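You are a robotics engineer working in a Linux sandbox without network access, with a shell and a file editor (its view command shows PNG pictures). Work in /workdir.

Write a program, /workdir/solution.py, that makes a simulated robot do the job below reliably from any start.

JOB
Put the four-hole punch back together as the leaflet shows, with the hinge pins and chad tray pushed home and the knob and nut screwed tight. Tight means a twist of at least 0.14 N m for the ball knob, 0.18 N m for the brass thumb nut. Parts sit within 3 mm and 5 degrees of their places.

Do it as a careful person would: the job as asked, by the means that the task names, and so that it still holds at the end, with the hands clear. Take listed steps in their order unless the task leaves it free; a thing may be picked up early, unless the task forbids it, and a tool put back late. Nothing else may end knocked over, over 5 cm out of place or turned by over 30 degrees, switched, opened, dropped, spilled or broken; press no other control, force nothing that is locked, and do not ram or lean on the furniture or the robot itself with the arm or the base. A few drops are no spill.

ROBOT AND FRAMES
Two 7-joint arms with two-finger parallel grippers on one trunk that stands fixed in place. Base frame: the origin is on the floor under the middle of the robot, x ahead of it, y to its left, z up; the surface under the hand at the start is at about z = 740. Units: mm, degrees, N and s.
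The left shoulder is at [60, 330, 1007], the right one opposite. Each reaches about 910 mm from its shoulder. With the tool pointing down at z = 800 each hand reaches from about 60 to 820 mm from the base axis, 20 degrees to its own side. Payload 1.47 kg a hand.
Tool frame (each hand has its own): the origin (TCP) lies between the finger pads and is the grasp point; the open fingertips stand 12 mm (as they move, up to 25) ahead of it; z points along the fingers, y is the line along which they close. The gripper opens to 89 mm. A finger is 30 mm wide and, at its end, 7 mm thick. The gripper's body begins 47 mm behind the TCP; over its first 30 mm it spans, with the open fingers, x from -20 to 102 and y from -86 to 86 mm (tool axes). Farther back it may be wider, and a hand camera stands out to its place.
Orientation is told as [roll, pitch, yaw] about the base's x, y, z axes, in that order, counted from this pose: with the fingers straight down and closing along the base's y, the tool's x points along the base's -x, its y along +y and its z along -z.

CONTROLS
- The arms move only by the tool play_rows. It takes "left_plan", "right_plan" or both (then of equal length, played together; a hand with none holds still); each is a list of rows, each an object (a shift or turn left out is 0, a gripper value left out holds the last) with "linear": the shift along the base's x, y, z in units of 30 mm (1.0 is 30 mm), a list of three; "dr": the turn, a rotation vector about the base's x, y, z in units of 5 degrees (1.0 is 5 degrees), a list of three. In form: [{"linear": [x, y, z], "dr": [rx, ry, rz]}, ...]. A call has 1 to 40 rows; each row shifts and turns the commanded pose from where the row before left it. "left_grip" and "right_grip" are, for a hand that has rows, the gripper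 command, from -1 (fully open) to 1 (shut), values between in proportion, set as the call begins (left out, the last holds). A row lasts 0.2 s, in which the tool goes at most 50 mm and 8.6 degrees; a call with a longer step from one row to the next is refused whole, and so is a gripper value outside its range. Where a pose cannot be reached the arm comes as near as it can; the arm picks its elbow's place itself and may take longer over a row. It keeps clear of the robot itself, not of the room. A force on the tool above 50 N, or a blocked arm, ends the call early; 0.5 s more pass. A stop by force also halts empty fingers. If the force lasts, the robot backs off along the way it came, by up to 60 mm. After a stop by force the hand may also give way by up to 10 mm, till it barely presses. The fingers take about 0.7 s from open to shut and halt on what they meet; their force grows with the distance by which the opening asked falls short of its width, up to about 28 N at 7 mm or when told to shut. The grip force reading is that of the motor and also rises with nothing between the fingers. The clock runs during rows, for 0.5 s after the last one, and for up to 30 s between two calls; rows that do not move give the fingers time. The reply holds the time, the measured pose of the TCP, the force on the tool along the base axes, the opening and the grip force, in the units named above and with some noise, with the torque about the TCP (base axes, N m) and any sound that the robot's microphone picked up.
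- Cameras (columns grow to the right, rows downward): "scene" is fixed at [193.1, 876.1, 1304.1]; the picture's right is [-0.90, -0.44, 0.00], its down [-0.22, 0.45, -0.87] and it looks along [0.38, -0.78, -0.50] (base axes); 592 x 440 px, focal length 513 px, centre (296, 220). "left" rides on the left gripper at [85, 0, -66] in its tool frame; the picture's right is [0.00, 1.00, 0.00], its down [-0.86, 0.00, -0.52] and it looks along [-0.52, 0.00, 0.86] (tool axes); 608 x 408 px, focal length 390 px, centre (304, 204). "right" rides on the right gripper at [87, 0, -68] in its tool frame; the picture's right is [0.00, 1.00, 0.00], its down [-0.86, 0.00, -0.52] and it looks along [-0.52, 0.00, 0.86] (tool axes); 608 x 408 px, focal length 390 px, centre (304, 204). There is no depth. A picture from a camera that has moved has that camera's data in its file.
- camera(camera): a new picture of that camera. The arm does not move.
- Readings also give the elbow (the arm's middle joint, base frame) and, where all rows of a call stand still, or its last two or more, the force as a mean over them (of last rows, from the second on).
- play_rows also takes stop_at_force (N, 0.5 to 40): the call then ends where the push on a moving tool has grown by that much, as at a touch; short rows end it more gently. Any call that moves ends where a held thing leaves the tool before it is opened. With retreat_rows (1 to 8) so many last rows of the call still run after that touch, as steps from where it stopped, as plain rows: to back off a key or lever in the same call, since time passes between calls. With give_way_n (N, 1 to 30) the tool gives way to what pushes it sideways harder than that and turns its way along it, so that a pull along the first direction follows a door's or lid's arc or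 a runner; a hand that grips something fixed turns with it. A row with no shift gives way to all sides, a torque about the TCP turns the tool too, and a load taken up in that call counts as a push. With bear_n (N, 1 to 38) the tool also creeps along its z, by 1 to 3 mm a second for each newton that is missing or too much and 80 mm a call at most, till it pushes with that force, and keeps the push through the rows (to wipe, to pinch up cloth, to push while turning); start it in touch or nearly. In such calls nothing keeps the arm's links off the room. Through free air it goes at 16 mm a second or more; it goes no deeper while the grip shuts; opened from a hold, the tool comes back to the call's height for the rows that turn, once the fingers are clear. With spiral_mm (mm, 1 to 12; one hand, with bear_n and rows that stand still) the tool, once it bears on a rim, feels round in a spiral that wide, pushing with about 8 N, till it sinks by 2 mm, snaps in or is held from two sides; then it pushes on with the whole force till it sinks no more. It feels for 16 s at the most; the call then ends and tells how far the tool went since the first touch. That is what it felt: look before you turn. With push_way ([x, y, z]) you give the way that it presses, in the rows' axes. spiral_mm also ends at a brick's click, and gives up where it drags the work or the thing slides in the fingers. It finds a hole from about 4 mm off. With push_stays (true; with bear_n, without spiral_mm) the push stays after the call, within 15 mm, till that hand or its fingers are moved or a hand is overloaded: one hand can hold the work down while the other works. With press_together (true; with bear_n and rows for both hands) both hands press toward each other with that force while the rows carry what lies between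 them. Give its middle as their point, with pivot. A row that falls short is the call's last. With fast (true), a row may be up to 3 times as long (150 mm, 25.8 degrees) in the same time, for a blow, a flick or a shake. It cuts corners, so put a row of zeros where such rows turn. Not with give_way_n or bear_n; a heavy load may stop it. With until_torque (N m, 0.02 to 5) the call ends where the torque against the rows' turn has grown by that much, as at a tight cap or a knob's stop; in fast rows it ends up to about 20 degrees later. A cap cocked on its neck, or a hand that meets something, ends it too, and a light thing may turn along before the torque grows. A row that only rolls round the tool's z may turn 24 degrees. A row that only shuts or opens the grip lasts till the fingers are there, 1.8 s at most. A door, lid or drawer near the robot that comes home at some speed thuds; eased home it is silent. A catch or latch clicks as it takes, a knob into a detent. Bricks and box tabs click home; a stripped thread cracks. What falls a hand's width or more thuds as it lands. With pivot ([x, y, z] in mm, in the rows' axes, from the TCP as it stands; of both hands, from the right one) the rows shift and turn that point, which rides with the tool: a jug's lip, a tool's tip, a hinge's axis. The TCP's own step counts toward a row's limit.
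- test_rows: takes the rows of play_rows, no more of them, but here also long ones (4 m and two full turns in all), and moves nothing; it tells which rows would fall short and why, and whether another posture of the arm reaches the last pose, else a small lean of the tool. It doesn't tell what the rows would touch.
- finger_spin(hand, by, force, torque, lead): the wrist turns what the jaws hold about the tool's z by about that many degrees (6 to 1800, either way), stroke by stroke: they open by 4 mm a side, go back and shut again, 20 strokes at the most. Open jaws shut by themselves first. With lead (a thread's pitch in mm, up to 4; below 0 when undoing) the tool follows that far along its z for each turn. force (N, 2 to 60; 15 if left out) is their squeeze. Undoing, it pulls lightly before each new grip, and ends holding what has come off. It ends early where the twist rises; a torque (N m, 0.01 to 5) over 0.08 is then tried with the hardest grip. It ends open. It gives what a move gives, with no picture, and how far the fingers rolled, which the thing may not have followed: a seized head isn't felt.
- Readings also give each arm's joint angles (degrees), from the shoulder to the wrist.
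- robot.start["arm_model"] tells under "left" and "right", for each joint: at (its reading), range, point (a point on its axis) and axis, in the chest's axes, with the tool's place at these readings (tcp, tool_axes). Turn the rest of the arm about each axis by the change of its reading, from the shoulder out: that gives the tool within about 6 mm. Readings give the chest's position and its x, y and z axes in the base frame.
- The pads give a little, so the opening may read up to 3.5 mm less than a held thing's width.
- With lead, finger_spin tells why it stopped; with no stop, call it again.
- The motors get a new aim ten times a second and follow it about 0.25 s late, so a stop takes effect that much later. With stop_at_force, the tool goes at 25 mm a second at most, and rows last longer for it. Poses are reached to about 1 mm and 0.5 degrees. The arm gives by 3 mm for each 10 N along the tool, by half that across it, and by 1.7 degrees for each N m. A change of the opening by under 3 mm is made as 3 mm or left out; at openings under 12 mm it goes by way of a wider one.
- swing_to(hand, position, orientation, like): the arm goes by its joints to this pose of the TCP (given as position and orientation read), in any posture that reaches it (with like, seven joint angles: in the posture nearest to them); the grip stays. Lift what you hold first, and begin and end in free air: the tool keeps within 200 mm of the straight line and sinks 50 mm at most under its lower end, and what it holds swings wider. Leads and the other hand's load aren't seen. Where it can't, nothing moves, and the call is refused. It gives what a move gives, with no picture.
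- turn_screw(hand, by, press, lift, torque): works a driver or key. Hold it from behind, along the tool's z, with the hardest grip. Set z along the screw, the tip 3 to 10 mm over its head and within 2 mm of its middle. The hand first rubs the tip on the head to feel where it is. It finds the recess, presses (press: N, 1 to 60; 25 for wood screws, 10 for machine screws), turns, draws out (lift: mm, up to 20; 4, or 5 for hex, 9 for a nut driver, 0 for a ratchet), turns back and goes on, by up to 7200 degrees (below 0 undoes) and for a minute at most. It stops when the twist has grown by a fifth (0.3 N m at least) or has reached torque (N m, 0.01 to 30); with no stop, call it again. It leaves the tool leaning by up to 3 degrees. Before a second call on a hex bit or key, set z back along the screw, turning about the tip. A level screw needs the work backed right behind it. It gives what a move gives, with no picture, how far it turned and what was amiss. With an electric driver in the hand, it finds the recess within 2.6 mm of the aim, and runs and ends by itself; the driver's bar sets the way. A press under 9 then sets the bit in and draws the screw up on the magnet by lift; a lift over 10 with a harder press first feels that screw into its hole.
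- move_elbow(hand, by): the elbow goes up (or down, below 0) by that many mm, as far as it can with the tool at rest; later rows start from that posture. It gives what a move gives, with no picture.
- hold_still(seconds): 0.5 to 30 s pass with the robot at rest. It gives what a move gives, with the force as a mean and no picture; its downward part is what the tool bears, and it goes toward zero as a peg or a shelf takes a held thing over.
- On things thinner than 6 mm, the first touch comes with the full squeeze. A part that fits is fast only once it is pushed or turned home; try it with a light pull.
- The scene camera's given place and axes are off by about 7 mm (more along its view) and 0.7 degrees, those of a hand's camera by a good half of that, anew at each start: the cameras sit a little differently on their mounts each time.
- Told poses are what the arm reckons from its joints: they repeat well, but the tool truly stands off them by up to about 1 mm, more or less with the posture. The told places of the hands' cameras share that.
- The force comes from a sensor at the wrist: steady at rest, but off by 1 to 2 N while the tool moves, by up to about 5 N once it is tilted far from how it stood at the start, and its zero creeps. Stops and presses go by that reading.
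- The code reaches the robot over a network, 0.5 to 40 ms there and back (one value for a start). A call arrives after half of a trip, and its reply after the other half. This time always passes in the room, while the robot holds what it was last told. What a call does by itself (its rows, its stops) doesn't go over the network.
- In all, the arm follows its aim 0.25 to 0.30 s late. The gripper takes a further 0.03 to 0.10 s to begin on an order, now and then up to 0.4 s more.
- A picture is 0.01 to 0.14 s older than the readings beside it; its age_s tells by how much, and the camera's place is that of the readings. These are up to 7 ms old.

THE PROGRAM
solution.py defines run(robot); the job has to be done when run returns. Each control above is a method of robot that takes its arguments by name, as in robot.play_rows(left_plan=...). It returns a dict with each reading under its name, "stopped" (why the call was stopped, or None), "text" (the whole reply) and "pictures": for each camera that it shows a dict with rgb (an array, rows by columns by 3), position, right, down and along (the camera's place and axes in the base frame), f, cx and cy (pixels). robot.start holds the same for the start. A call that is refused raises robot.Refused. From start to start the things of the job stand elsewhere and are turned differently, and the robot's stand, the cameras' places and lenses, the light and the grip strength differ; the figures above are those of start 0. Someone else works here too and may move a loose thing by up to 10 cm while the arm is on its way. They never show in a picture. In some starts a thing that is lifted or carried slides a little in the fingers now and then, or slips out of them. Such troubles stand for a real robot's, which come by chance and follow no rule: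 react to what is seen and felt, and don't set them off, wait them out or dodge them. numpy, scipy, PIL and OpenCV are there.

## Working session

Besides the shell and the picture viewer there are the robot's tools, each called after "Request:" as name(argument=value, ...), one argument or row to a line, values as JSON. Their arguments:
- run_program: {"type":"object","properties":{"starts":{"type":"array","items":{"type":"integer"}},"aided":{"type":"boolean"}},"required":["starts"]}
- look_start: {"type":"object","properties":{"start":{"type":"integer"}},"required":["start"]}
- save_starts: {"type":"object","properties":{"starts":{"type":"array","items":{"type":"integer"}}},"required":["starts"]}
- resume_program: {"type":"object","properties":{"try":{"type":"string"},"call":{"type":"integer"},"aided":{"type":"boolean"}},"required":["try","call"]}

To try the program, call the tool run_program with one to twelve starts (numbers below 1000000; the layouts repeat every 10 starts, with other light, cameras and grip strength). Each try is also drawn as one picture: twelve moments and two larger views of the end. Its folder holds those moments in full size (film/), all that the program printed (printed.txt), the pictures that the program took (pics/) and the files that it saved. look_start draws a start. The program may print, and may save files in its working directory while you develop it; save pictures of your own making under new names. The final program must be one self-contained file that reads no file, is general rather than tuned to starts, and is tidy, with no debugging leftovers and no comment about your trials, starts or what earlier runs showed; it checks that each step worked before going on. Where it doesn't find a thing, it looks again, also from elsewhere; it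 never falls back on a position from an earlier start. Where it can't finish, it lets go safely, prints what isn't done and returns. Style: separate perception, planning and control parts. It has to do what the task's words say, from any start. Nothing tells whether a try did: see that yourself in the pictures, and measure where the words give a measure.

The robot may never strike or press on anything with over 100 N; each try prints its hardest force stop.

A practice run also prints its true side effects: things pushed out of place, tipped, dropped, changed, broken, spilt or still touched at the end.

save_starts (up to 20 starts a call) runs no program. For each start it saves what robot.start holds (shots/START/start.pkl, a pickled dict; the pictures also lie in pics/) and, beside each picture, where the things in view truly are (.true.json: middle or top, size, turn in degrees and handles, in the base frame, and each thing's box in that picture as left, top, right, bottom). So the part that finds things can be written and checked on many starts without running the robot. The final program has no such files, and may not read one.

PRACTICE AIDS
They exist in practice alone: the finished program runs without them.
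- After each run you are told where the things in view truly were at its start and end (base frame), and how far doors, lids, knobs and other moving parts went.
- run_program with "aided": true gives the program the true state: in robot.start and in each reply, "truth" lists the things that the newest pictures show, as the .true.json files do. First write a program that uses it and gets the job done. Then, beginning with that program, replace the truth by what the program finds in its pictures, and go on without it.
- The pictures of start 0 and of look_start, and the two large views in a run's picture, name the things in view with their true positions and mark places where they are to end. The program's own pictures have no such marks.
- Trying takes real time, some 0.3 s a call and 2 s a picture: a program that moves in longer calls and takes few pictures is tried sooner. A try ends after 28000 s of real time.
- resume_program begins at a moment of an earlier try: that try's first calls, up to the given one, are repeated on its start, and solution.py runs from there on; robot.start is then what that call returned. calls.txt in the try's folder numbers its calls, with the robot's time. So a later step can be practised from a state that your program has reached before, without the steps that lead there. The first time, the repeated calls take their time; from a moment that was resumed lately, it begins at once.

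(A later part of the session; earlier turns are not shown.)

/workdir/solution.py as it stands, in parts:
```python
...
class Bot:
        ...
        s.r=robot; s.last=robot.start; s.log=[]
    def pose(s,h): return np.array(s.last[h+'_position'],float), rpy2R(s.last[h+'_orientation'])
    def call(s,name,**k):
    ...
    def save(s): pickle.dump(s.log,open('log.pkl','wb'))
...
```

View /workdir/pics/m.png

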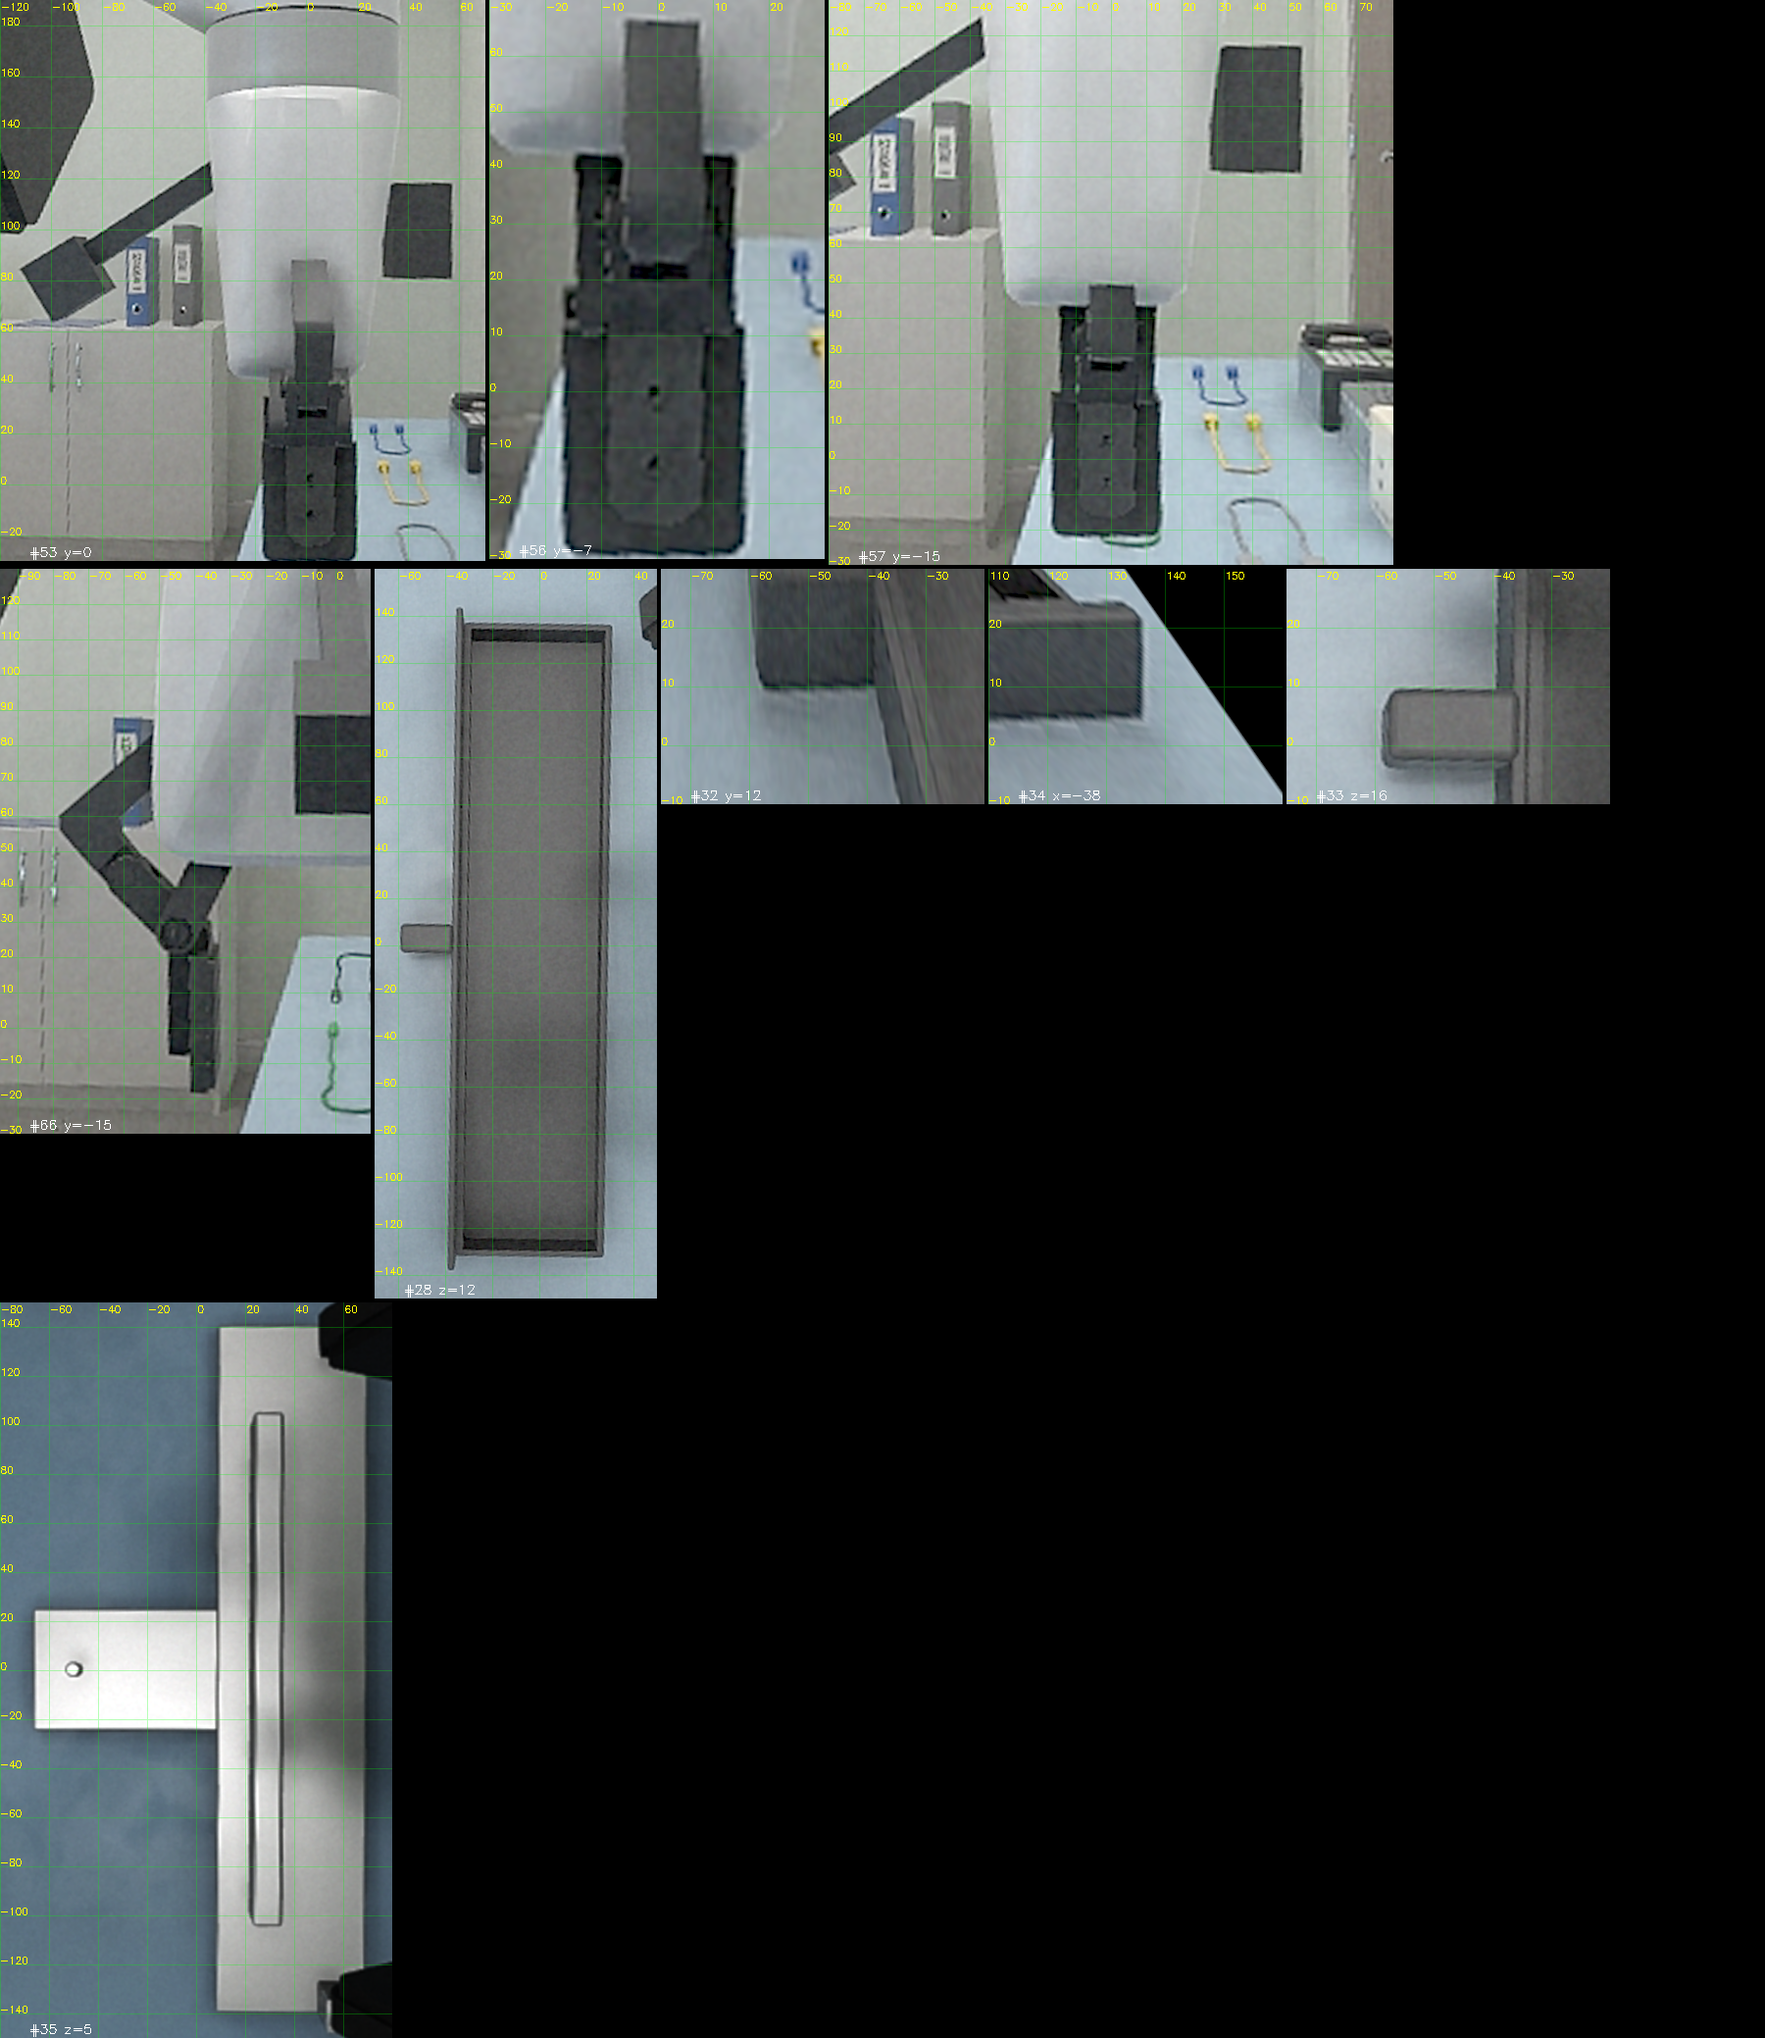

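```bash
cd /workdir
mkdir -p dev/src; cat > dev/src/00_geometry.py <<'EOF'
"""Reassembles the four-hole punch with two arms and their hand cameras.

The file has five parts:
  geometry    poses and convex solids
  models      the shapes of the parts, of the things around them and of the gripper
  perception  fits those shapes to the edges and colours in the pictures
  planning    chooses hands, grasps and viewpoints that are in reach and clear
  control     moves the arms, and carries out and checks the steps of the leaflet

Lengths are in mm and angles in degrees. A pose is a 4 x 4 matrix.
"""
import itertools
from functools import cached_property, lru_cache

import cv2
import numpy as np
from scipy.spatial import ConvexHull
from scipy.spatial.transform import Rotation

# ======================================================================================
# Geometry
# ======================================================================================

UP = np.array([0.0, 0.0, 1.0])


def frame(x=0.0, y=0.0, z=0.0, roll=0.0, pitch=0.0, yaw=0.0):
    """The pose with this origin, turned about the fixed x, y and z axes in that order."""
    angles = np.radians([roll, pitch, yaw])
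    (ca, cb, cc), (sa, sb, sc) = np.cos(angles), np.sin(angles)
    return np.array([[cc * cb, cc * sb * sa - sc * ca, cc * sb * ca + sc * sa, x],
                     [sc * cb, sc * sb * sa + cc * ca, sc * sb * ca - cc * sa, y],
                     [-sb, cb * sa, cb * ca, z],
                     [0.0, 0.0, 0.0, 1.0]])


def inverse(pose):
    result = np.eye(4)
    result[:3, :3] = pose[:3, :3].T
    result[:3, 3] = -pose[:3, :3].T @ pose[:3, 3]
    return result


def carry(pose, points):
    """Points given in the pose's own frame, told in its parent frame."""
    return np.asarray(points, float) @ pose[:3, :3].T + pose[:3, 3]


def shifted(pose, shift):
    result = pose.copy()
    result[:3, 3] += shift
    return result


def unit(vectors):
    return vectors / (np.linalg.norm(vectors, axis=-1, keepdims=True) + 1e-12)


def wrap(angle):
    return (angle + 180.0) % 360.0 - 180.0


def bearing(vector):
    return float(np.degrees(np.arctan2(vector[1], vector[0])))


def angle_between(a, b):
    return float(np.degrees(np.arccos(np.clip(unit(a) @ unit(b), -1, 1))))


def turn_between(start, end):
    """The rotation vector, in the parent frame, that turns one pose into the other."""
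    return Rotation.from_matrix(end[:3, :3] @ start[:3, :3].T).as_rotvec(degrees=True)


def distance(a, b):
    return float(np.linalg.norm(a[:3, 3] - b[:3, 3]))


class Solid:
    """A convex body: its corners, its face planes and the edges between them."""

    def __init__(self, corners, colour=None):
        self.corners = np.asarray(corners, float)
        self.colour = colour
        hull = ConvexHull(self.corners)
        self.planes = np.unique(hull.equations.round(5), axis=0)
        self.centre = (self.corners.min(0) + self.corners.max(0)) / 2
        self.radius = np.linalg.norm(self.corners - self.centre, axis=1).max()
        self.edges = []
        for i, neighbours in enumerate(hull.neighbors):
            for k, j in enumerate(neighbours):
                first, second = hull.equations[i, :3], hull.equations[j, :3]
                if j > i and first @ second < 0.9999:
                    a, b = self.corners[np.delete(hull.simplices[i], k)]
                    self.edges.append((a, b, first, second))

    def gap(self, points):
        """How far each point lies outside, at least; below zero for points inside."""
        return (points @ self.planes[:, :3].T + self.planes[:, 3]).max(axis=1)

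    def hides(self, points, eye, grow):
        """Which of the points the body, grown by so much, hides from the eye."""
        at_point = points @ self.planes[:, :3].T + self.planes[:, 3] - grow
        slope = self.planes[:, :3] @ eye + self.planes[:, 3] - grow - at_point
        crossing = -at_point / np.where(np.abs(slope) < 1e-9, 1e-9, slope)
        enter = np.where(slope < 0, crossing, 0.0).max(axis=1)
        leave = np.where(slope < 0, 1.0, crossing).min(axis=1)
        return np.maximum(enter, 0.0) < np.minimum(leave, 1.0)


def box(xs, ys, zs, colour=None):
    return Solid(list(itertools.product(xs, ys, zs)), colour)


def circle(radius, z=0.0, sides=24):
    angles = (np.arange(sides) + 0.5) * 2 * np.pi / sides
    return np.stack([radius * np.cos(angles), radius * np.sin(angles), np.full(sides, z)], 1)


def lathe(profile, colour=None, at=np.eye(4), sides=24):
    """A convex body of revolution about the z axis of `at`, from (radius, height) pairs."""
    return Solid(carry(at, np.vstack([circle(r, z, sides) for r, z in profile])), colour)


def outline(corners, normal):
    """The edges of a closed figure drawn on a face."""
    corners, normal = np.asarray(corners, float), np.asarray(normal, float)
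    return [(a, b, normal, normal) for a, b in zip(corners, np.roll(corners, 1, axis=0))]


def rim(radius, at):
    """The edges of a hole's rim in a face whose normal is the z axis of `at`."""
    return outline(carry(at, circle(radius * 1.02, sides=16)), at[:3, 2])


class Shape:
    """Convex solids and face markings, with sample points along all their edges."""

    def __init__(self, solids, marks=(), step=2.0):
        self.solids = solids
        self.corners = np.vstack([solid.corners for solid in solids])
        self.centre = (self.corners.min(0) + self.corners.max(0)) / 2
        self.radius = np.linalg.norm(self.corners - self.centre, axis=1).max()
        rows = []
        for a, b, first, second in [e for solid in solids for e in solid.edges] + list(marks):
            length = np.linalg.norm(b - a)
            count = max(1, int(length / step + 0.37))
            for share in (np.arange(count) + 0.5) / count:
                rows.append(np.r_[a + share * (b - a), (b - a) / length, first, second])
        self.points, self.tangents, self.first, self.second = np.split(np.array(rows), 4, 1)
        bend = (self.first * self.second).sum(1)
        self.rounded = (bend > 0.8) & (bend < 0.9999)

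    def facing(self, eye):
        """Masks of the edge points that face the eye, and of those on a solid's contour."""
        sight = eye - self.points
        first, second = (sight * self.first).sum(1) > 0, (sight * self.second).sum(1) > 0
        return np.where(self.rounded, first ^ second, first | second), first ^ second

    def hides(self, points, eye, grow):
        hidden = np.zeros(len(points), bool)
        for solid in self.solids:
            hidden |= solid.hides(points, eye, grow)
        return hidden

    def gap(self, points, limit):
        """The least distance of the points from the shape, or the limit if that is less."""
        for solid in self.solids:
            near = np.abs(points - solid.centre).max(axis=1) < solid.radius + limit
            if near.any():
                limit = min(limit, solid.gap(points[near]).min())
        return limit


EOF
cat > dev/src/20_vision.py <<'EOF'
# ======================================================================================
# Perception: pictures and the fitting of shapes
# ======================================================================================

class Camera:
    """A hand camera: where it is told to sit on the tool, and the correction to that."""

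    def __init__(self, picture, tool):
        self.mount = inverse(tool) @ self.told_pose(picture)
        self.correction = np.eye(4)

    @staticmethod
    def told_pose(picture):
        pose = frame(*picture["position"])
        axes = np.array([picture["right"], picture["down"], picture["along"]], float).T
        pose[:3, :3] = Rotation.from_matrix(axes).as_matrix()
        return pose


def sample(image, pixels):
    """The image's values at pixel positions (an array of two or three dimensions)."""
    grid = np.ascontiguousarray(pixels, np.float32).reshape(len(pixels), -1, 2)
    values = cv2.remap(image, grid, None, cv2.INTER_LINEAR, borderMode=cv2.BORDER_REPLICATE)
    return values.reshape(pixels.shape[:-1] + image.shape[2:])


def disc(radius):
    size = 2 * int(round(radius)) + 1
    return cv2.getStructuringElement(cv2.MORPH_ELLIPSE, (size, size))


class View:
    """One picture of a hand camera."""

    def __init__(self, picture, camera, opening):
        self.rgb = np.asarray(picture["rgb"])
        self.camera, self.opening = camera, opening
        self.told = camera.told_pose(picture)
        self.tool = self.told @ inverse(camera.mount)
        self.focal = picture["f"]
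        self.middle = np.array([picture["cx"], picture["cy"]]) - 0.5

    @property
    def pose(self):
        return self.told @ self.camera.correction

    @property
    def eye(self):
        return self.pose[:3, 3]

    def project(self, points):
        local = carry(inverse(self.pose), points)
        return local[..., :2] / np.maximum(local[..., 2:], 5.0) * self.focal + self.middle

    def on_level(self, pixels, z):
        """Where the rays through the pixels meet the level z."""
        flat = (np.asarray(pixels, float) - self.middle) / self.focal
        rays = np.concatenate([flat, np.ones_like(flat[..., :1])], -1) @ self.pose[:3, :3].T
        return self.eye + rays * (z - self.eye[2]) / np.minimum(rays[..., 2:], -1e-3)

    def scale(self, point):
        """Pixels per mm at that point."""
        return self.focal / max(carry(inverse(self.pose), point)[2], 30.0)

    def cover(self, solids, pose):
        """A mask of the pixels that the solids cover."""
        mask = np.zeros(self.rgb.shape[:2], np.uint8)
        for solid in solids:
            corners = carry(pose, solid.corners)
            if ((corners - self.eye) @ self.pose[:3, 2]).max() > 5:
                pixels = np.round(self.project(corners) * 8).astype(np.int32)
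                cv2.fillConvexPoly(mask, cv2.convexHull(pixels), 1, shift=3)
        return mask

    def shows(self, pixels):
        """Which pixel positions lie in the picture and not on the fingers."""
        return sample(self.clear, pixels) > 0 if len(pixels) else np.zeros(0, bool)

    @cached_property
    def clear(self):
        mask = 1 - cv2.dilate(self.cover(jaws(round(self.opening)), self.tool), disc(3))
        mask[:3], mask[-3:], mask[:, :3], mask[:, -3:] = 0, 0, 0, 0
        return mask

    @cached_property
    def channels(self):
        """Brightness and two colour differences, scaled to a common exposure."""
        rgb = self.rgb.astype(np.float32)
        r, g, b = cv2.split(rgb * np.float32(130 / max(np.percentile(rgb[::4, ::4], 75), 50)))
        return cv2.merge([(r + g + b) / 3, 0.7 * (r - b), 0.9 * (g - (r + b) / 2)])

    @cached_property
    def coils(self):
        """Yellowness with the gaps between a spring's coils closed."""
        r, g, b = cv2.split(cv2.GaussianBlur(self.rgb.astype(np.float32), (0, 0), 0.7))
        yellow = np.clip(((r + g) / 2 - b) / (r + g + b + 30) * 300, 0, 25) * 3
        return cv2.morphologyEx(yellow, cv2.MORPH_CLOSE, disc(7))[..., None]

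    @cached_property
    def directions(self):
        """Edge directions as doubled-angle vectors, near unit length on any clear edge."""
        smooth = cv2.GaussianBlur(self.channels, (0, 0), 0.8)
        gx = cv2.Sobel(smooth, cv2.CV_32F, 1, 0, scale=1 / 8)
        gy = cv2.Sobel(smooth, cv2.CV_32F, 0, 1, scale=1 / 8)
        xx, yy, xy = (cv2.GaussianBlur((a * b).sum(2), (0, 0), 0.7)
                      for a, b in ((gx, gx), (gy, gy), (gx, gy)))
        energy = xx + yy
        norm = 0.5 * energy + 0.5 * cv2.dilate(energy, disc(2)) + 3 * np.median(energy) + 3
        return cv2.merge([(xx - yy) / norm, 2 * xy / norm])


def visible_edges(shape, pose, view, others=(), masked=True):
    """The shape's edge points that the view shows, their pixels and their pixel normals."""
    eye = carry(inverse(pose), view.eye)
    chosen = np.flatnonzero(shape.facing(eye)[0])
    points = carry(pose, shape.points[chosen])
    pixels = view.project(points)
    inside = ((pixels > 3) & (pixels < np.array(view.rgb.shape[1::-1]) - 4)).all(1)
    keep = inside & view.shows(pixels) if masked else inside
    chosen, points, pixels = chosen[keep], points[keep], pixels[keep]
    keep = ~shape.hides(shape.points[chosen], eye, -0.15)
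    for other in others:
        back = inverse(other.pose)
        keep[keep] = ~other.shape.hides(carry(back, points[keep]), carry(back, view.eye), -0.1)
    along = view.project(points + shape.tangents[chosen] @ pose[:3, :3].T * 0.1) - pixels
    normals = unit(along)[:, ::-1] * [1, -1]
    return shape.points[chosen[keep]], pixels[keep], normals[keep]


def doubled(normals):
    return np.stack([normals[:, 0] ** 2 - normals[:, 1] ** 2, 2 * normals.prod(1)], 1)


def nearest_edges(image, pixels, normals, reach):
    """Looks along each normal for an image edge; gives its offset and a weight for it."""
    offsets = np.arange(-reach - 1.5, reach + 1.51, 0.5)
    lines = pixels[:, None] + offsets[:, None] * normals[:, None]
    sideways = normals[:, None, ::-1] * [1, -1]
    profile = sum(sample(image, lines + k * sideways) for k in (-2, -1, 0, 1, 2)) / 5
    slope = np.linalg.norm(profile[:, 3:] - profile[:, :-3], axis=2) / 1.5
    before, here, after = slope[:, :-2], slope[:, 1:-1], slope[:, 2:]
    places = offsets[1:-4] + 0.75
    peaks = (here >= before) & (here > after)
    best = np.argmax(peaks * np.sqrt(here) * np.exp(-0.7 * (places / reach) ** 2), axis=1)
    rows = np.arange(len(pixels))
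    a, b, c = before[rows, best], here[rows, best], after[rows, best]
    fine = np.clip(0.25 * (c - a) / np.maximum(2 * b - a - c, 1e-6), -0.25, 0.25)
    return places[best] + fine, peaks[rows, best] * b ** 2 / (b ** 2 + 25)


class Matches:
    """Edge points of a shape, paired with the edges found next to them in one view."""

    def __init__(self, shape, pose, view, reach, others=(), masked=True):
        self.view = view
        self.points, pixels, self.normals = visible_edges(shape, pose, view, others, masked)
        self.targets, self.weights = pixels, np.zeros(0)
        if len(pixels):
            offsets, self.weights = nearest_edges(view.channels, pixels, self.normals, reach)
            self.targets = pixels + offsets[:, None] * self.normals

    def errors(self, pose):
        pixels = self.view.project(carry(pose, self.points))
        return ((pixels - self.targets) * self.normals).sum(1)


def solve(errors, weights, start, spread, tolerance):
    """Robust least squares over values that are expected within `spread` of zero."""
    values, spread = np.array(start, float), np.asarray(spread, float)
    free = np.flatnonzero(spread > 0)
    base = errors(values)
    nudges = np.eye(len(values))[free] * 1e-3
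    slopes = np.stack([(errors(values + nudge) - base) / 1e-3 for nudge in nudges], 1)
    stiffness, step = 1 / spread[free] ** 2, np.zeros(len(free))
    for _ in range(6):
        trust = weights / (1 + ((base + slopes @ step) / tolerance) ** 2) ** 2
        step = -np.linalg.solve(slopes.T @ (slopes * trust[:, None]) + np.diag(stiffness),
                                slopes.T @ (trust * base) + stiffness * values[free])
    values[free] += step
    return values


def fit(shape, pose, views, spread, others=(), axes=None, reaches=(4, 3, 2, 1.5)):
    """Moves the pose onto the edges in the views.

    `spread` tells how far it may be off in shift and turn, about `axes` (by default
    the base's axes, set in the shape's middle).
    """
    axes = frame(*carry(pose, shape.centre)) if axes is None else axes
    local, values = inverse(axes) @ pose, np.zeros(6)
    for reach in reaches:
        matches = [Matches(shape, pose, view, reach, others) for view in views]
        values = solve(
            lambda v: np.concatenate([m.errors(axes @ frame(*v) @ local) for m in matches]),
            np.concatenate([m.weights for m in matches]), values, spread, 0.7 * reach)
        pose = axes @ frame(*values) @ local
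    return pose


def edge_scores(shape, pose, views, shifts, others=(), masked=True, most=120):
    """For each shift of the pose, how well the shape's edges agree with the views, to 1."""
    total, count = np.zeros(len(shifts)), 0
    for view in views:
        points, _, normals = visible_edges(shape, pose, view, others, masked)
        if len(points):
            stride = 1 + len(points) // most
            pixels = view.project(carry(pose, points[::stride]) + shifts[:, None])
            agreement = sample(view.directions, pixels) * doubled(normals[::stride])
            total += agreement.sum(2).mean(1) * len(points)
            count += len(points)
    return total / (count + 8)


def grid(radius, step, axes=(0, 1)):
    """Shifts that fill a circle (or a ball) across the given axes."""
    line = np.arange(-int(radius / step), int(radius / step) + 1) * step
    shifts = np.zeros((len(line) ** len(axes), 3))
    shifts[:, axes] = np.stack(np.meshgrid(*[line] * len(axes)), -1).reshape(len(shifts), -1)
    return shifts[np.linalg.norm(shifts, axis=1) <= radius]


EOF
cat > dev/dims.py <<'EOF'
import sys,pickle
exec(open('/workdir/dev/src/00_geometry.py').read())
def tip(w): return np.sqrt(55**2-(w/2-8.9)**2)-30.04
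def jaws(w): return [box((-16,16),(s*w/2,s*(w/2+13)),(-60,tip(w))) for s in(1,-1)]
exec(open('/workdir/dev/src/20_vision.py').read())
from PIL import Image
np.set_printoptions(precision=2,suppress=True,linewidth=170)
DOWN=np.diag([-1.,1,-1,1])
def load(run):
    L=pickle.load(open(f'/workdir/runs/{run}/log.pkl','rb')); C={}; V=[]
    for l in L:
        h=l['cam']; s=l['state']
        if h not in C: C[h]=Camera(l['pic'],frame(*s[h+'_position'],*s[h+'_orientation'])@DOWN)
        V.append(View(l['pic'],C[h],s[h+'_width']))
    return C,V
C,V=load('003_start0')
for h,d in pickle.load(open('/workdir/dev/cal0.pkl','rb')).items(): C[h].correction=frame(*d)
def overlay(items,size=300,cols=6,out='/workdir/pics/m.png',masked=True):
    ims=[]
    for shape,pose,v in items:
        p,px,n=visible_edges(shape,pose,v,masked=masked)
        if not len(px): continue
        c=(px.min(0)+px.max(0))/2; s=size/(np.ptp(px,axis=0).max()+20)
        M=np.array([[-s,0,size/2+s*c[0]],[0,-s,size/2+s*c[1]]])
        im=cv2.warpAffine((255*(v.rgb/255.)**.7).astype(np.uint8),M,(size,size),flags=cv2.INTER_CUBIC)
        for q in px@M[:,:2].T+M[:,2]: im[int(round(q[1])),int(round(q[0]))]=(0,255,0)
        ims.append(im)
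    while len(ims)%cols: ims.append(ims[0]*0)
    Image.fromarray(np.vstack([np.hstack(ims[i:i+cols]) for i in range(0,len(ims),cols)])).save(out)
def fitdims(name,make,dims,pose,views,spread=(9,9,0.01,0,0,9),ds=3,reaches=(6,5,4,3,2,2,1.5,1.5),per=0.15):
    keys=list(dims); d0=np.array([dims[k] for k in keys],float); n=len(keys); val=np.zeros(6+n+3*len(views))
    mk=lambda v:make(**dict(zip(keys,d0+v[6:6+n])))
    P=lambda v,i:shifted(frame(*pose[:3,3])@frame(*v[:6])@frame(*-pose[:3,3])@pose,v[6+n+3*i:9+n+3*i] if i is not None else 0)
    from scipy.spatial import cKDTree
    for r in reaches:
        sh=mk(val); ms=[Matches(sh,P(val,i),v,r) for i,v in enumerate(views)]
        D=[]
        for k in range(n):
            v2=val.copy(); v2[6+k]+=1e-3; s2=mk(v2); t=cKDTree(s2.points)
            D.append([np.clip((s2.points[t.query(m.points)[1]]-m.points)/1e-3,-3,3) for m in ms])
        base=[m.points.copy() for m in ms]; v0=val.copy()
        def err(v):
            o=[]
            for i,m in enumerate(ms):
                m.points=base[i]+sum(D[k][i]*(v[6+k]-v0[6+k]) for k in range(n)); o.append(m.errors(P(v,i)))
            return np.concatenate(o)
        val=solve(err,np.concatenate([m.weights for m in ms]),val,np.r_[spread,[ds]*n,[per]*3*len(views)],.7*r)
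    T=P(val,None); print(name,T[:3,3],round(bearing(T[:,0]),2),{k:round(float(x),2) for k,x in zip(keys,d0+val[6:6+n])},'res',np.median(abs(err(val))).round(2))
    fitdims.per=val[6+n:].reshape(-1,3)
    return [(mk(val),P(val,i),v) for i,v in enumerate(views)]
EOF
cat > dev/dims1.py <<'EOF'
exec(open('/workdir/dev/dims.py').read())
def bed(xf,xb,w,zb,sw,s0,s1,p0,p1,py0,py1,pz,hx,hz,hr,l0,l1,ly,lz,b0,bz,dx,dr,dz,r0,r1,rz,sx,sy,sz,e0,e1,ey0,ey1,ez,ro,ri):
    S=[box((xf,xb),(-w,w),(zb,26)),box((r0,r1),(-134,134),(26,rz)),box((e0,e1),(ey0,ey1),(26,ez)),lathe([(3,26),(3,sz-1),(2,sz)],at=frame(sx,sy),sides=16)]
    M=outline([(xf,-sw,s0),(xf,sw,s0),(xf,sw,s1),(xf,-sw,s1)],(-1,0,0))
    for s in(1,-1):
        S+=[box((p0,p1),(s*py0,s*py1),(26,pz)),box((l0,l1),(s*ly,s*py0),(26,lz)),box((b0,l1),(s*ly,s*py0),(lz,bz))]
        M+=rim(hr,frame(hx,s*py0,hz,roll=90*s))+rim(hr,frame(hx,s*py1,hz,roll=-90*s))
    for y in(-120,-40,40,120):
        S.append(lathe([(dr,26),(dr,dz-1.5),(dr-1.5,dz)],at=frame(dx,y),sides=16)); M+=rim(ro,frame(0,y,26))+rim(ri,frame(0,y,26))
    return Shape(S,M,4)
I=fitdims('bed',bed,dict(xf=-50,xb=62,w=178,zb=3,sw=135,s0=6,s1=20,p0=26,p1=58.5,py0=141,py1=151,pz=105,hx=42,hz=94,hr=3.2,l0=44,l1=60,ly=134,lz=79,b0=52.5,bz=87,dx=28,dr=3.9,dz=42.5,r0=43,r1=48,rz=32,sx=-25,sy=160,sz=54,e0=-43,e1=-7,ey0=173,ey1=177,ez=30,ro=6,ri=3),frame(613.6,13.05,740,yaw=-.94),V[:20],reaches=(3,2,2,1.5),per=.3)
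print(fitdims.per.T)
O=[I[17],I[12]]
def head(a,b,w,h,r,x,r2,d,r3): return Shape([box((a,b),(-w,w),(0,h))],rim(r,frame(z=h))+rim(r2,frame(x,0,h)))
O+=fitdims('head',head,dict(a=-9,b=42,w=12,h=26,r=6.2,x=28,r2=4.2,d=0,r3=0),frame(572,-241,740,yaw=-7)@frame(-16.5),[V[i] for i in(20,21,22,6,7,8,18)])[1:2]
def knob(r,c,z,rn):
    a=np.radians(np.arange(-75,76,15)); return Shape([lathe([(r*np.cos(t),z+c*np.sin(t)) for t in a]+[(.5,z+c)]),lathe([(rn,0),(rn,z)])])
O+=fitdims('knob',knob,dict(r=18,c=13,z=25,rn=9),frame(491,-32,740),[V[i] for i in(19,23,24,9,10,29,4)],spread=(9,9,.01,0,0,0))[:1]
def nut(r,h,r2): return Shape([lathe([(r,0),(r,h)])],rim(r2,frame(z=h)))
O+=fitdims('nut',nut,dict(r=12.5,h=14,r2=3.2),frame(312.5,-258,740),[V[i] for i in(32,31,33,34,30,29,28)],spread=(9,9,.01,0,0,0))[:1]
def stop(a,b,h,r2): return Shape([box((-a,a),(-b,b),(0,h))],rim(r2,frame(z=h)))
O+=fitdims('stop',stop,dict(a=18,b=12,h=14,r2=3.2),frame(524,100,740,yaw=102),[V[i] for i in(24,13,23,0,2,3,4)])[:1]
def hinge(r,l,r2,l2): return Shape([lathe([(r/.9239,-l),(r/.9239,0)],at=frame(z=r,pitch=90),sides=8),lathe([(r2,0),(r2,l2-2),(r2-1.3,l2)],at=frame(z=r,pitch=90),sides=16)])
O+=fitdims('hinge',hinge,dict(r=8,l=20.5,r2=2.9,l2=24),frame(359,-26.5,740,yaw=82),[V[i] for i in(27,25,26,4)])[:1]
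def tray(w,d,h,t,fw,ft,f0,f1,tl,tw,t0,t1):
    return Shape([box((0,d),(-w,w),(0,h)),box((-ft,0),(-fw,fw),(f0,f1)),box((-tl,-ft),(-tw,tw),(t0,t1))],outline([(t,-w+t,h),(d-t,-w+t,h),(d-t,w-t,h),(t,w-t,h)],UP),3)
O+=fitdims('tray',tray,dict(w=134,d=63,h=12,t=2,fw=141,ft=2.5,f0=0,f1=17,tl=23,tw=6,t0=2,t1=17),frame(410,-240,740,yaw=-5.5)@frame(-35,2.5,yaw=-.8),[V[i] for i in(32,34,31,33,28,29,30,19,23,24,27)])[:3]
overlay(O,350,5)
EOF
time python3 dev/dims1.py
```

```text
bed [613.7   13.01 740.  ] -0.98 {'xf': -49.93, 'xb': 60.91, 'w': 177.07, 'zb': 3.68, 'sw': 135.06, 's0': 3.69, 's1': 19.75, 'p0': 26.37, 'p1': 59.44, 'py0': 140.59, 'py1': 150.75, 'pz': 104.51, 'hx': 41.93, 'hz': 93.7, 'hr': 3.13, 'l0': 44.0, 'l1': 59.76, 'ly': 133.16, 'lz': 79.32, 'b0': 52.4, 'bz': 87.3, 'dx': 27.94, 'dr': 3.91, 'dz': 42.98, 'r0': 42.54, 'r1': 47.65, 'rz': 33.52, 'sx': -24.91, 'sy': 160.5, 'sz': 53.81, 'e0': -43.76, 'e1': -6.22, 'ey0': 173.32, 'ey1': 177.14, 'ez': 30.3, 'ro': 5.96, 'ri': 2.88} res 0.21
[[-0.04  0.11 -0.08 -0.06  0.08  0.19  0.08 -0.07 -0.03  0.16  0.07 -0.09  0.   -0.14  0.04 -0.07 -0.12 -0.13  0.26 -0.16]
 [-0.03  0.27  0.18  0.11 -0.38 -0.09  0.04  0.03 -0.21 -0.2   0.29  0.3   0.    0.11  0.18 -0.04 -0.11  0.08 -0.29 -0.25]
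 [-0.07 -0.2   0.28 -0.08 -0.36  0.04  0.06  0.15  0.05 -0.27 -0.17 -0.06  0.07  0.27  0.03  0.09  0.19  0.08 -0.01 -0.34]]
head [ 556.5  -238.94  740.  ] -6.46 {'a': -8.8, 'b': 41.63, 'w': 11.66, 'h': 25.81, 'r': 6.26, 'x': 28.0, 'r2': 4.08, 'd': 0.0, 'r3': 0.0} res 0.24
knob [490.78 -31.26 740.  ] 0.0 {'r': 18.12, 'c': 14.43, 'z': 26.33, 'rn': 9.72} res 0.22
nut [ 313.07 -257.8   740.  ] 0.0 {'r': 12.3, 'h': 14.87, 'r2': 3.15} res 0.29
stop [524.59 100.13 740.  ] 102.29 {'a': 17.75, 'b': 11.76, 'h': 13.66, 'r2': 3.09} res 0.13
hinge [358.99 -26.49 740.  ] 82.67 {'r': 7.86, 'l': 19.97, 'r2': 0.48, 'l2': 24.16} res 0.19
tray [ 373.66 -233.75  740.  ] -6.28 {'w': 133.58, 'd': 65.52, 'h': 13.37, 't': -0.04, 'fw': 137.78, 'ft': -0.12, 'f0': 0.16, 'f1': 17.21, 'tl': 20.81, 'tw': 5.79, 't0': 1.26, 't1': 21.09} res 0.24
real	0m17.507s
user	0m19.349s
sys	0m0.382s
```

View /workdir/pics/m.png

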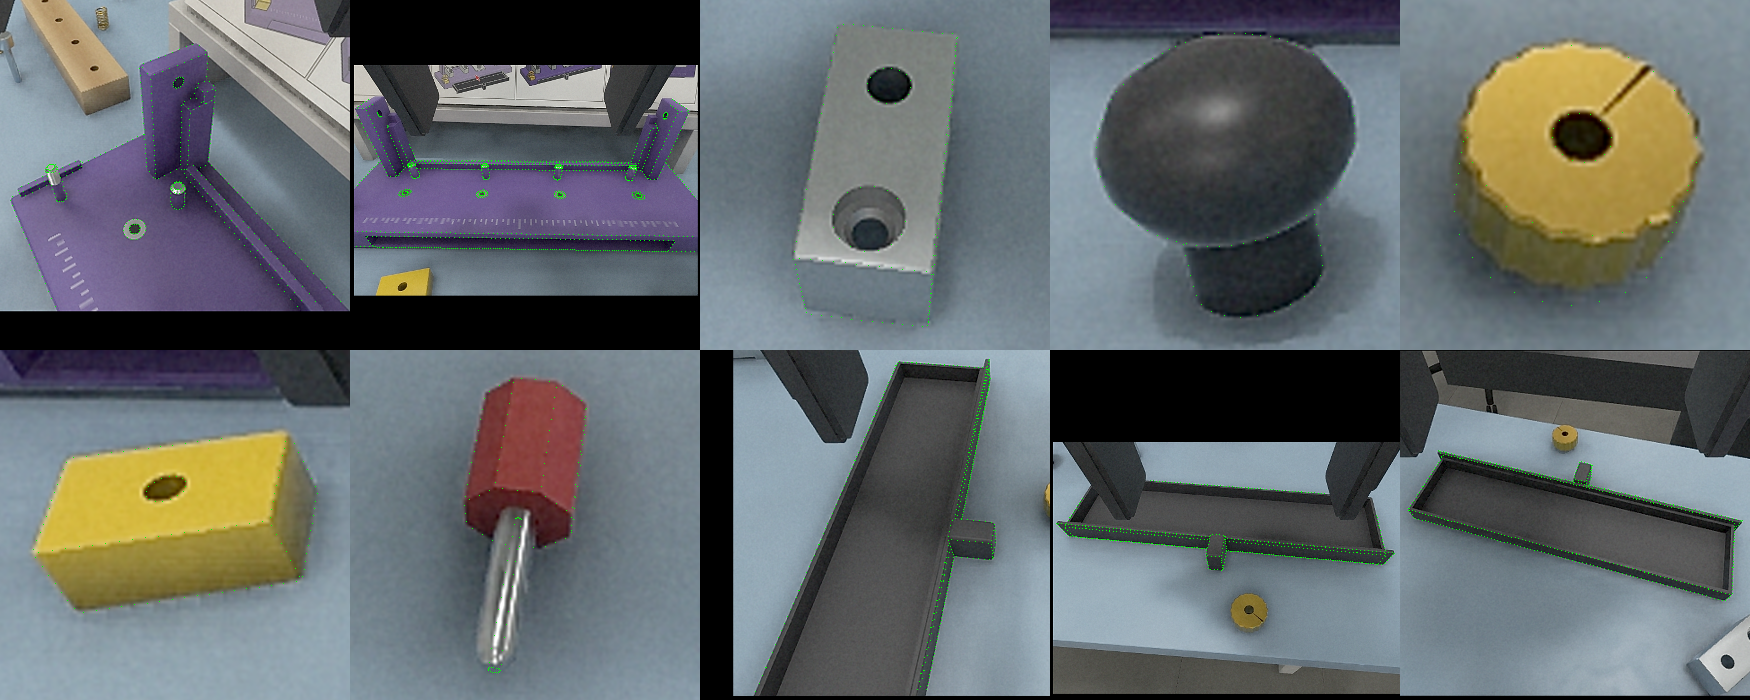

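```bash
cd /workdir
python3 -c "
import pickle,numpy as np
np.set_printoptions(precision=3,suppress=True,linewidth=150)
L=pickle.load(open('runs/006_start0/L.pkl','rb'))
P=np.array([l[3] for l in L])[72:144]
def per(name,v,lo,hi):
    q=np.linspace(lo,hi,20000); s=abs(np.exp(2j*np.pi*v[None]/q[:,None]).mean(1)); k=np.argmax(s); print(name,round(q[k],4),round(s[k],2),np.ptp(v))
for c in [(0,0),(60,330)]:
    d=P[:,:2]-c; per('r',np.hypot(*d.T),.3,2); per('th',np.degrees(np.arctan2(d[:,1],d[:,0])),.03,.3)
per('x',P[:,0],.3,2);per('y',P[:,1],.3,2)
cmd=np.array([500,250,900,0,0,0.])+np.cumsum([l[1] for l in L],0); M=np.array([l[3] for l in L])
pol=lambda P:np.c_[np.hypot(P[:,0],P[:,1]),np.arctan2(P[:,1],P[:,0])*560,P[:,2]]-[559,259,900]
print(np.hstack([pol(cmd),pol(M)])[24:72:1].round(1).T)
print(np.hstack([cmd,M])[224:244][:,[3,9,4,10,5,11]].round(1).T)
"

```

```text
r 1.1046 0.48 117.06460745581916
th 0.1149 0.31 10.47175078382796
r 0.533 0.28 111.51646133380115
th 0.0309 0.38 11.284819134286483
x 0.3176 0.38 109.19999999999993
y 0.9457 0.33 94.60000000000002
[[-0.1 -0.3  0.1  0.4  0.1 -0.2 -0.5 -0.7 -0.3 -0.6 -1.  -0.9 -1.3 -1.1 -0.9 -0.9 -1.3 -1.3 -1.7 -1.8 -1.9 -1.8 -1.5 -1.9 -1.2 -1.2 -1.3 -1.  -0.8
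  -0.1 -0.1  0.5 -0.  -0.1  0.3  1.   0.6  1.1  1.8  1.1  1.2  0.7  1.1  1.6  1.4  2.1  1.5  1.9]
 [-0.7 -0.3 -0.5 -0.8 -1.  -1.2 -1.5 -1.1 -0.9 -1.3 -1.1 -0.7 -0.5 -0.9 -1.2 -0.8 -0.8 -0.4 -0.5 -0.1  0.3 -0.1  0.3  0.1  0.2 -0.5 -1.2 -0.6 -1.3
  -1.3 -0.6 -0.3  0.2 -0.5  0.1 -0.   0.6  1.1  1.2  1.1  1.8  1.4  1.9  1.4  2.1  2.2  2.   1.4]
 [ 0.   0.   0.   0.   0.   0.   0.   0.   0.   0.   0.   0.   0.   0.   0.   0.   0.   0.   0.   0.   0.   0.   0.   0.   0.   0.   0.   0.   0.
   0.   0.   0.   0.   0.   0.   0.   0.   0.   0.   0.   0.   0.   0.   0.   0.   0.   0.   0. ]
 [ 0.2  0.2  0.2  0.2  0.   0.1 -1.1 -1.1 -1.1 -1.1 -1.1 -1.1 -1.1 -1.1 -1.1 -1.1 -1.9 -1.9 -1.9 -1.8 -1.8 -1.8 -1.8 -1.8 -1.8 -1.8 -0.7 -0.8 -0.8
   0.2  0.1  0.1  0.1  0.1  0.1  1.   0.3  1.   1.   1.   1.2  1.3  1.3  1.3  1.3  2.2  1.1  2.2]
 [-1.  -1.  -1.  -1.  -2.3 -2.2 -1.9 -1.8 -1.7 -1.7 -1.7 -1.7 -1.7 -1.7 -1.7 -1.8 -1.9 -1.1 -0.9 -0.9 -0.9 -0.9 -0.9 -0.9 -0.9 -0.9 -1.9 -1.9 -1.9
  -1.8 -2.  -1.  -1.1 -1.1 -1.1 -0.7  0.3  0.2  0.2  0.2  1.3  1.1  1.1  1.1  1.1  1.1  1.   1.2]
 [-0.4 -0.4 -0.4 -0.4 -0.5 -0.4 -0.5 -0.5 -0.5 -0.5 -0.5 -0.5 -0.5 -0.5 -0.5 -0.5 -0.4 -0.3 -0.3 -0.3 -0.3 -0.3 -0.3 -0.3 -0.3 -0.3 -0.3 -0.4 -0.3
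  -0.5 -0.4 -0.4 -0.4 -0.4 -0.4 -0.6 -0.3 -0.4 -0.4 -0.4 -0.5 -0.5 -0.5 -0.5 -0.5 -0.3 -0.4 -0.5]]
[[ 0.3  0.4  0.4  0.2 -0.1  0.1 -1.4 -1.7 -1.7 -0.7 -0.7 -0.3  0.3  0.2  0.1 -0.2 -0.5  0.1  1.1  0.8]
 [ 0.2  0.5  0.4  0.   0.   0.  -1.4 -1.8 -1.8 -0.5 -0.8 -0.3  0.3  0.1  0.2 -0.1 -0.5  0.2  1.2  0.9]
 [ 0.2  0.  -0.5 -0.4 -0.4 -0.5 -0.2 -0.3 -0.3  0.3  0.8  0.7 -0.4 -1.1 -1.3 -0.5 -1.7 -1.7 -2.4 -2.1]
 [ 0.2 -0.3 -0.2 -0.5 -0.5 -0.5 -0.5 -0.7 -0.7  0.1  0.5  0.7 -0.3 -1.  -1.3 -0.8 -1.6 -1.8 -2.4 -2. ]
 [ 0.2 -0.9 -0.3 -0.8 -1.7 -2.4 -2.6 -1.5 -2.4 -1.7 -1.5 -2.4 -2.5 -2.2 -1.8 -1.6 -2.4 -2.6 -2.9 -3.3]
 [ 0.1 -0.9 -0.4 -0.9 -1.7 -2.4 -2.4 -1.4 -2.1 -1.6 -1.6 -2.1 -2.6 -2.1 -1.8 -1.8 -2.4 -2.4 -2.9 -3.4]]
```

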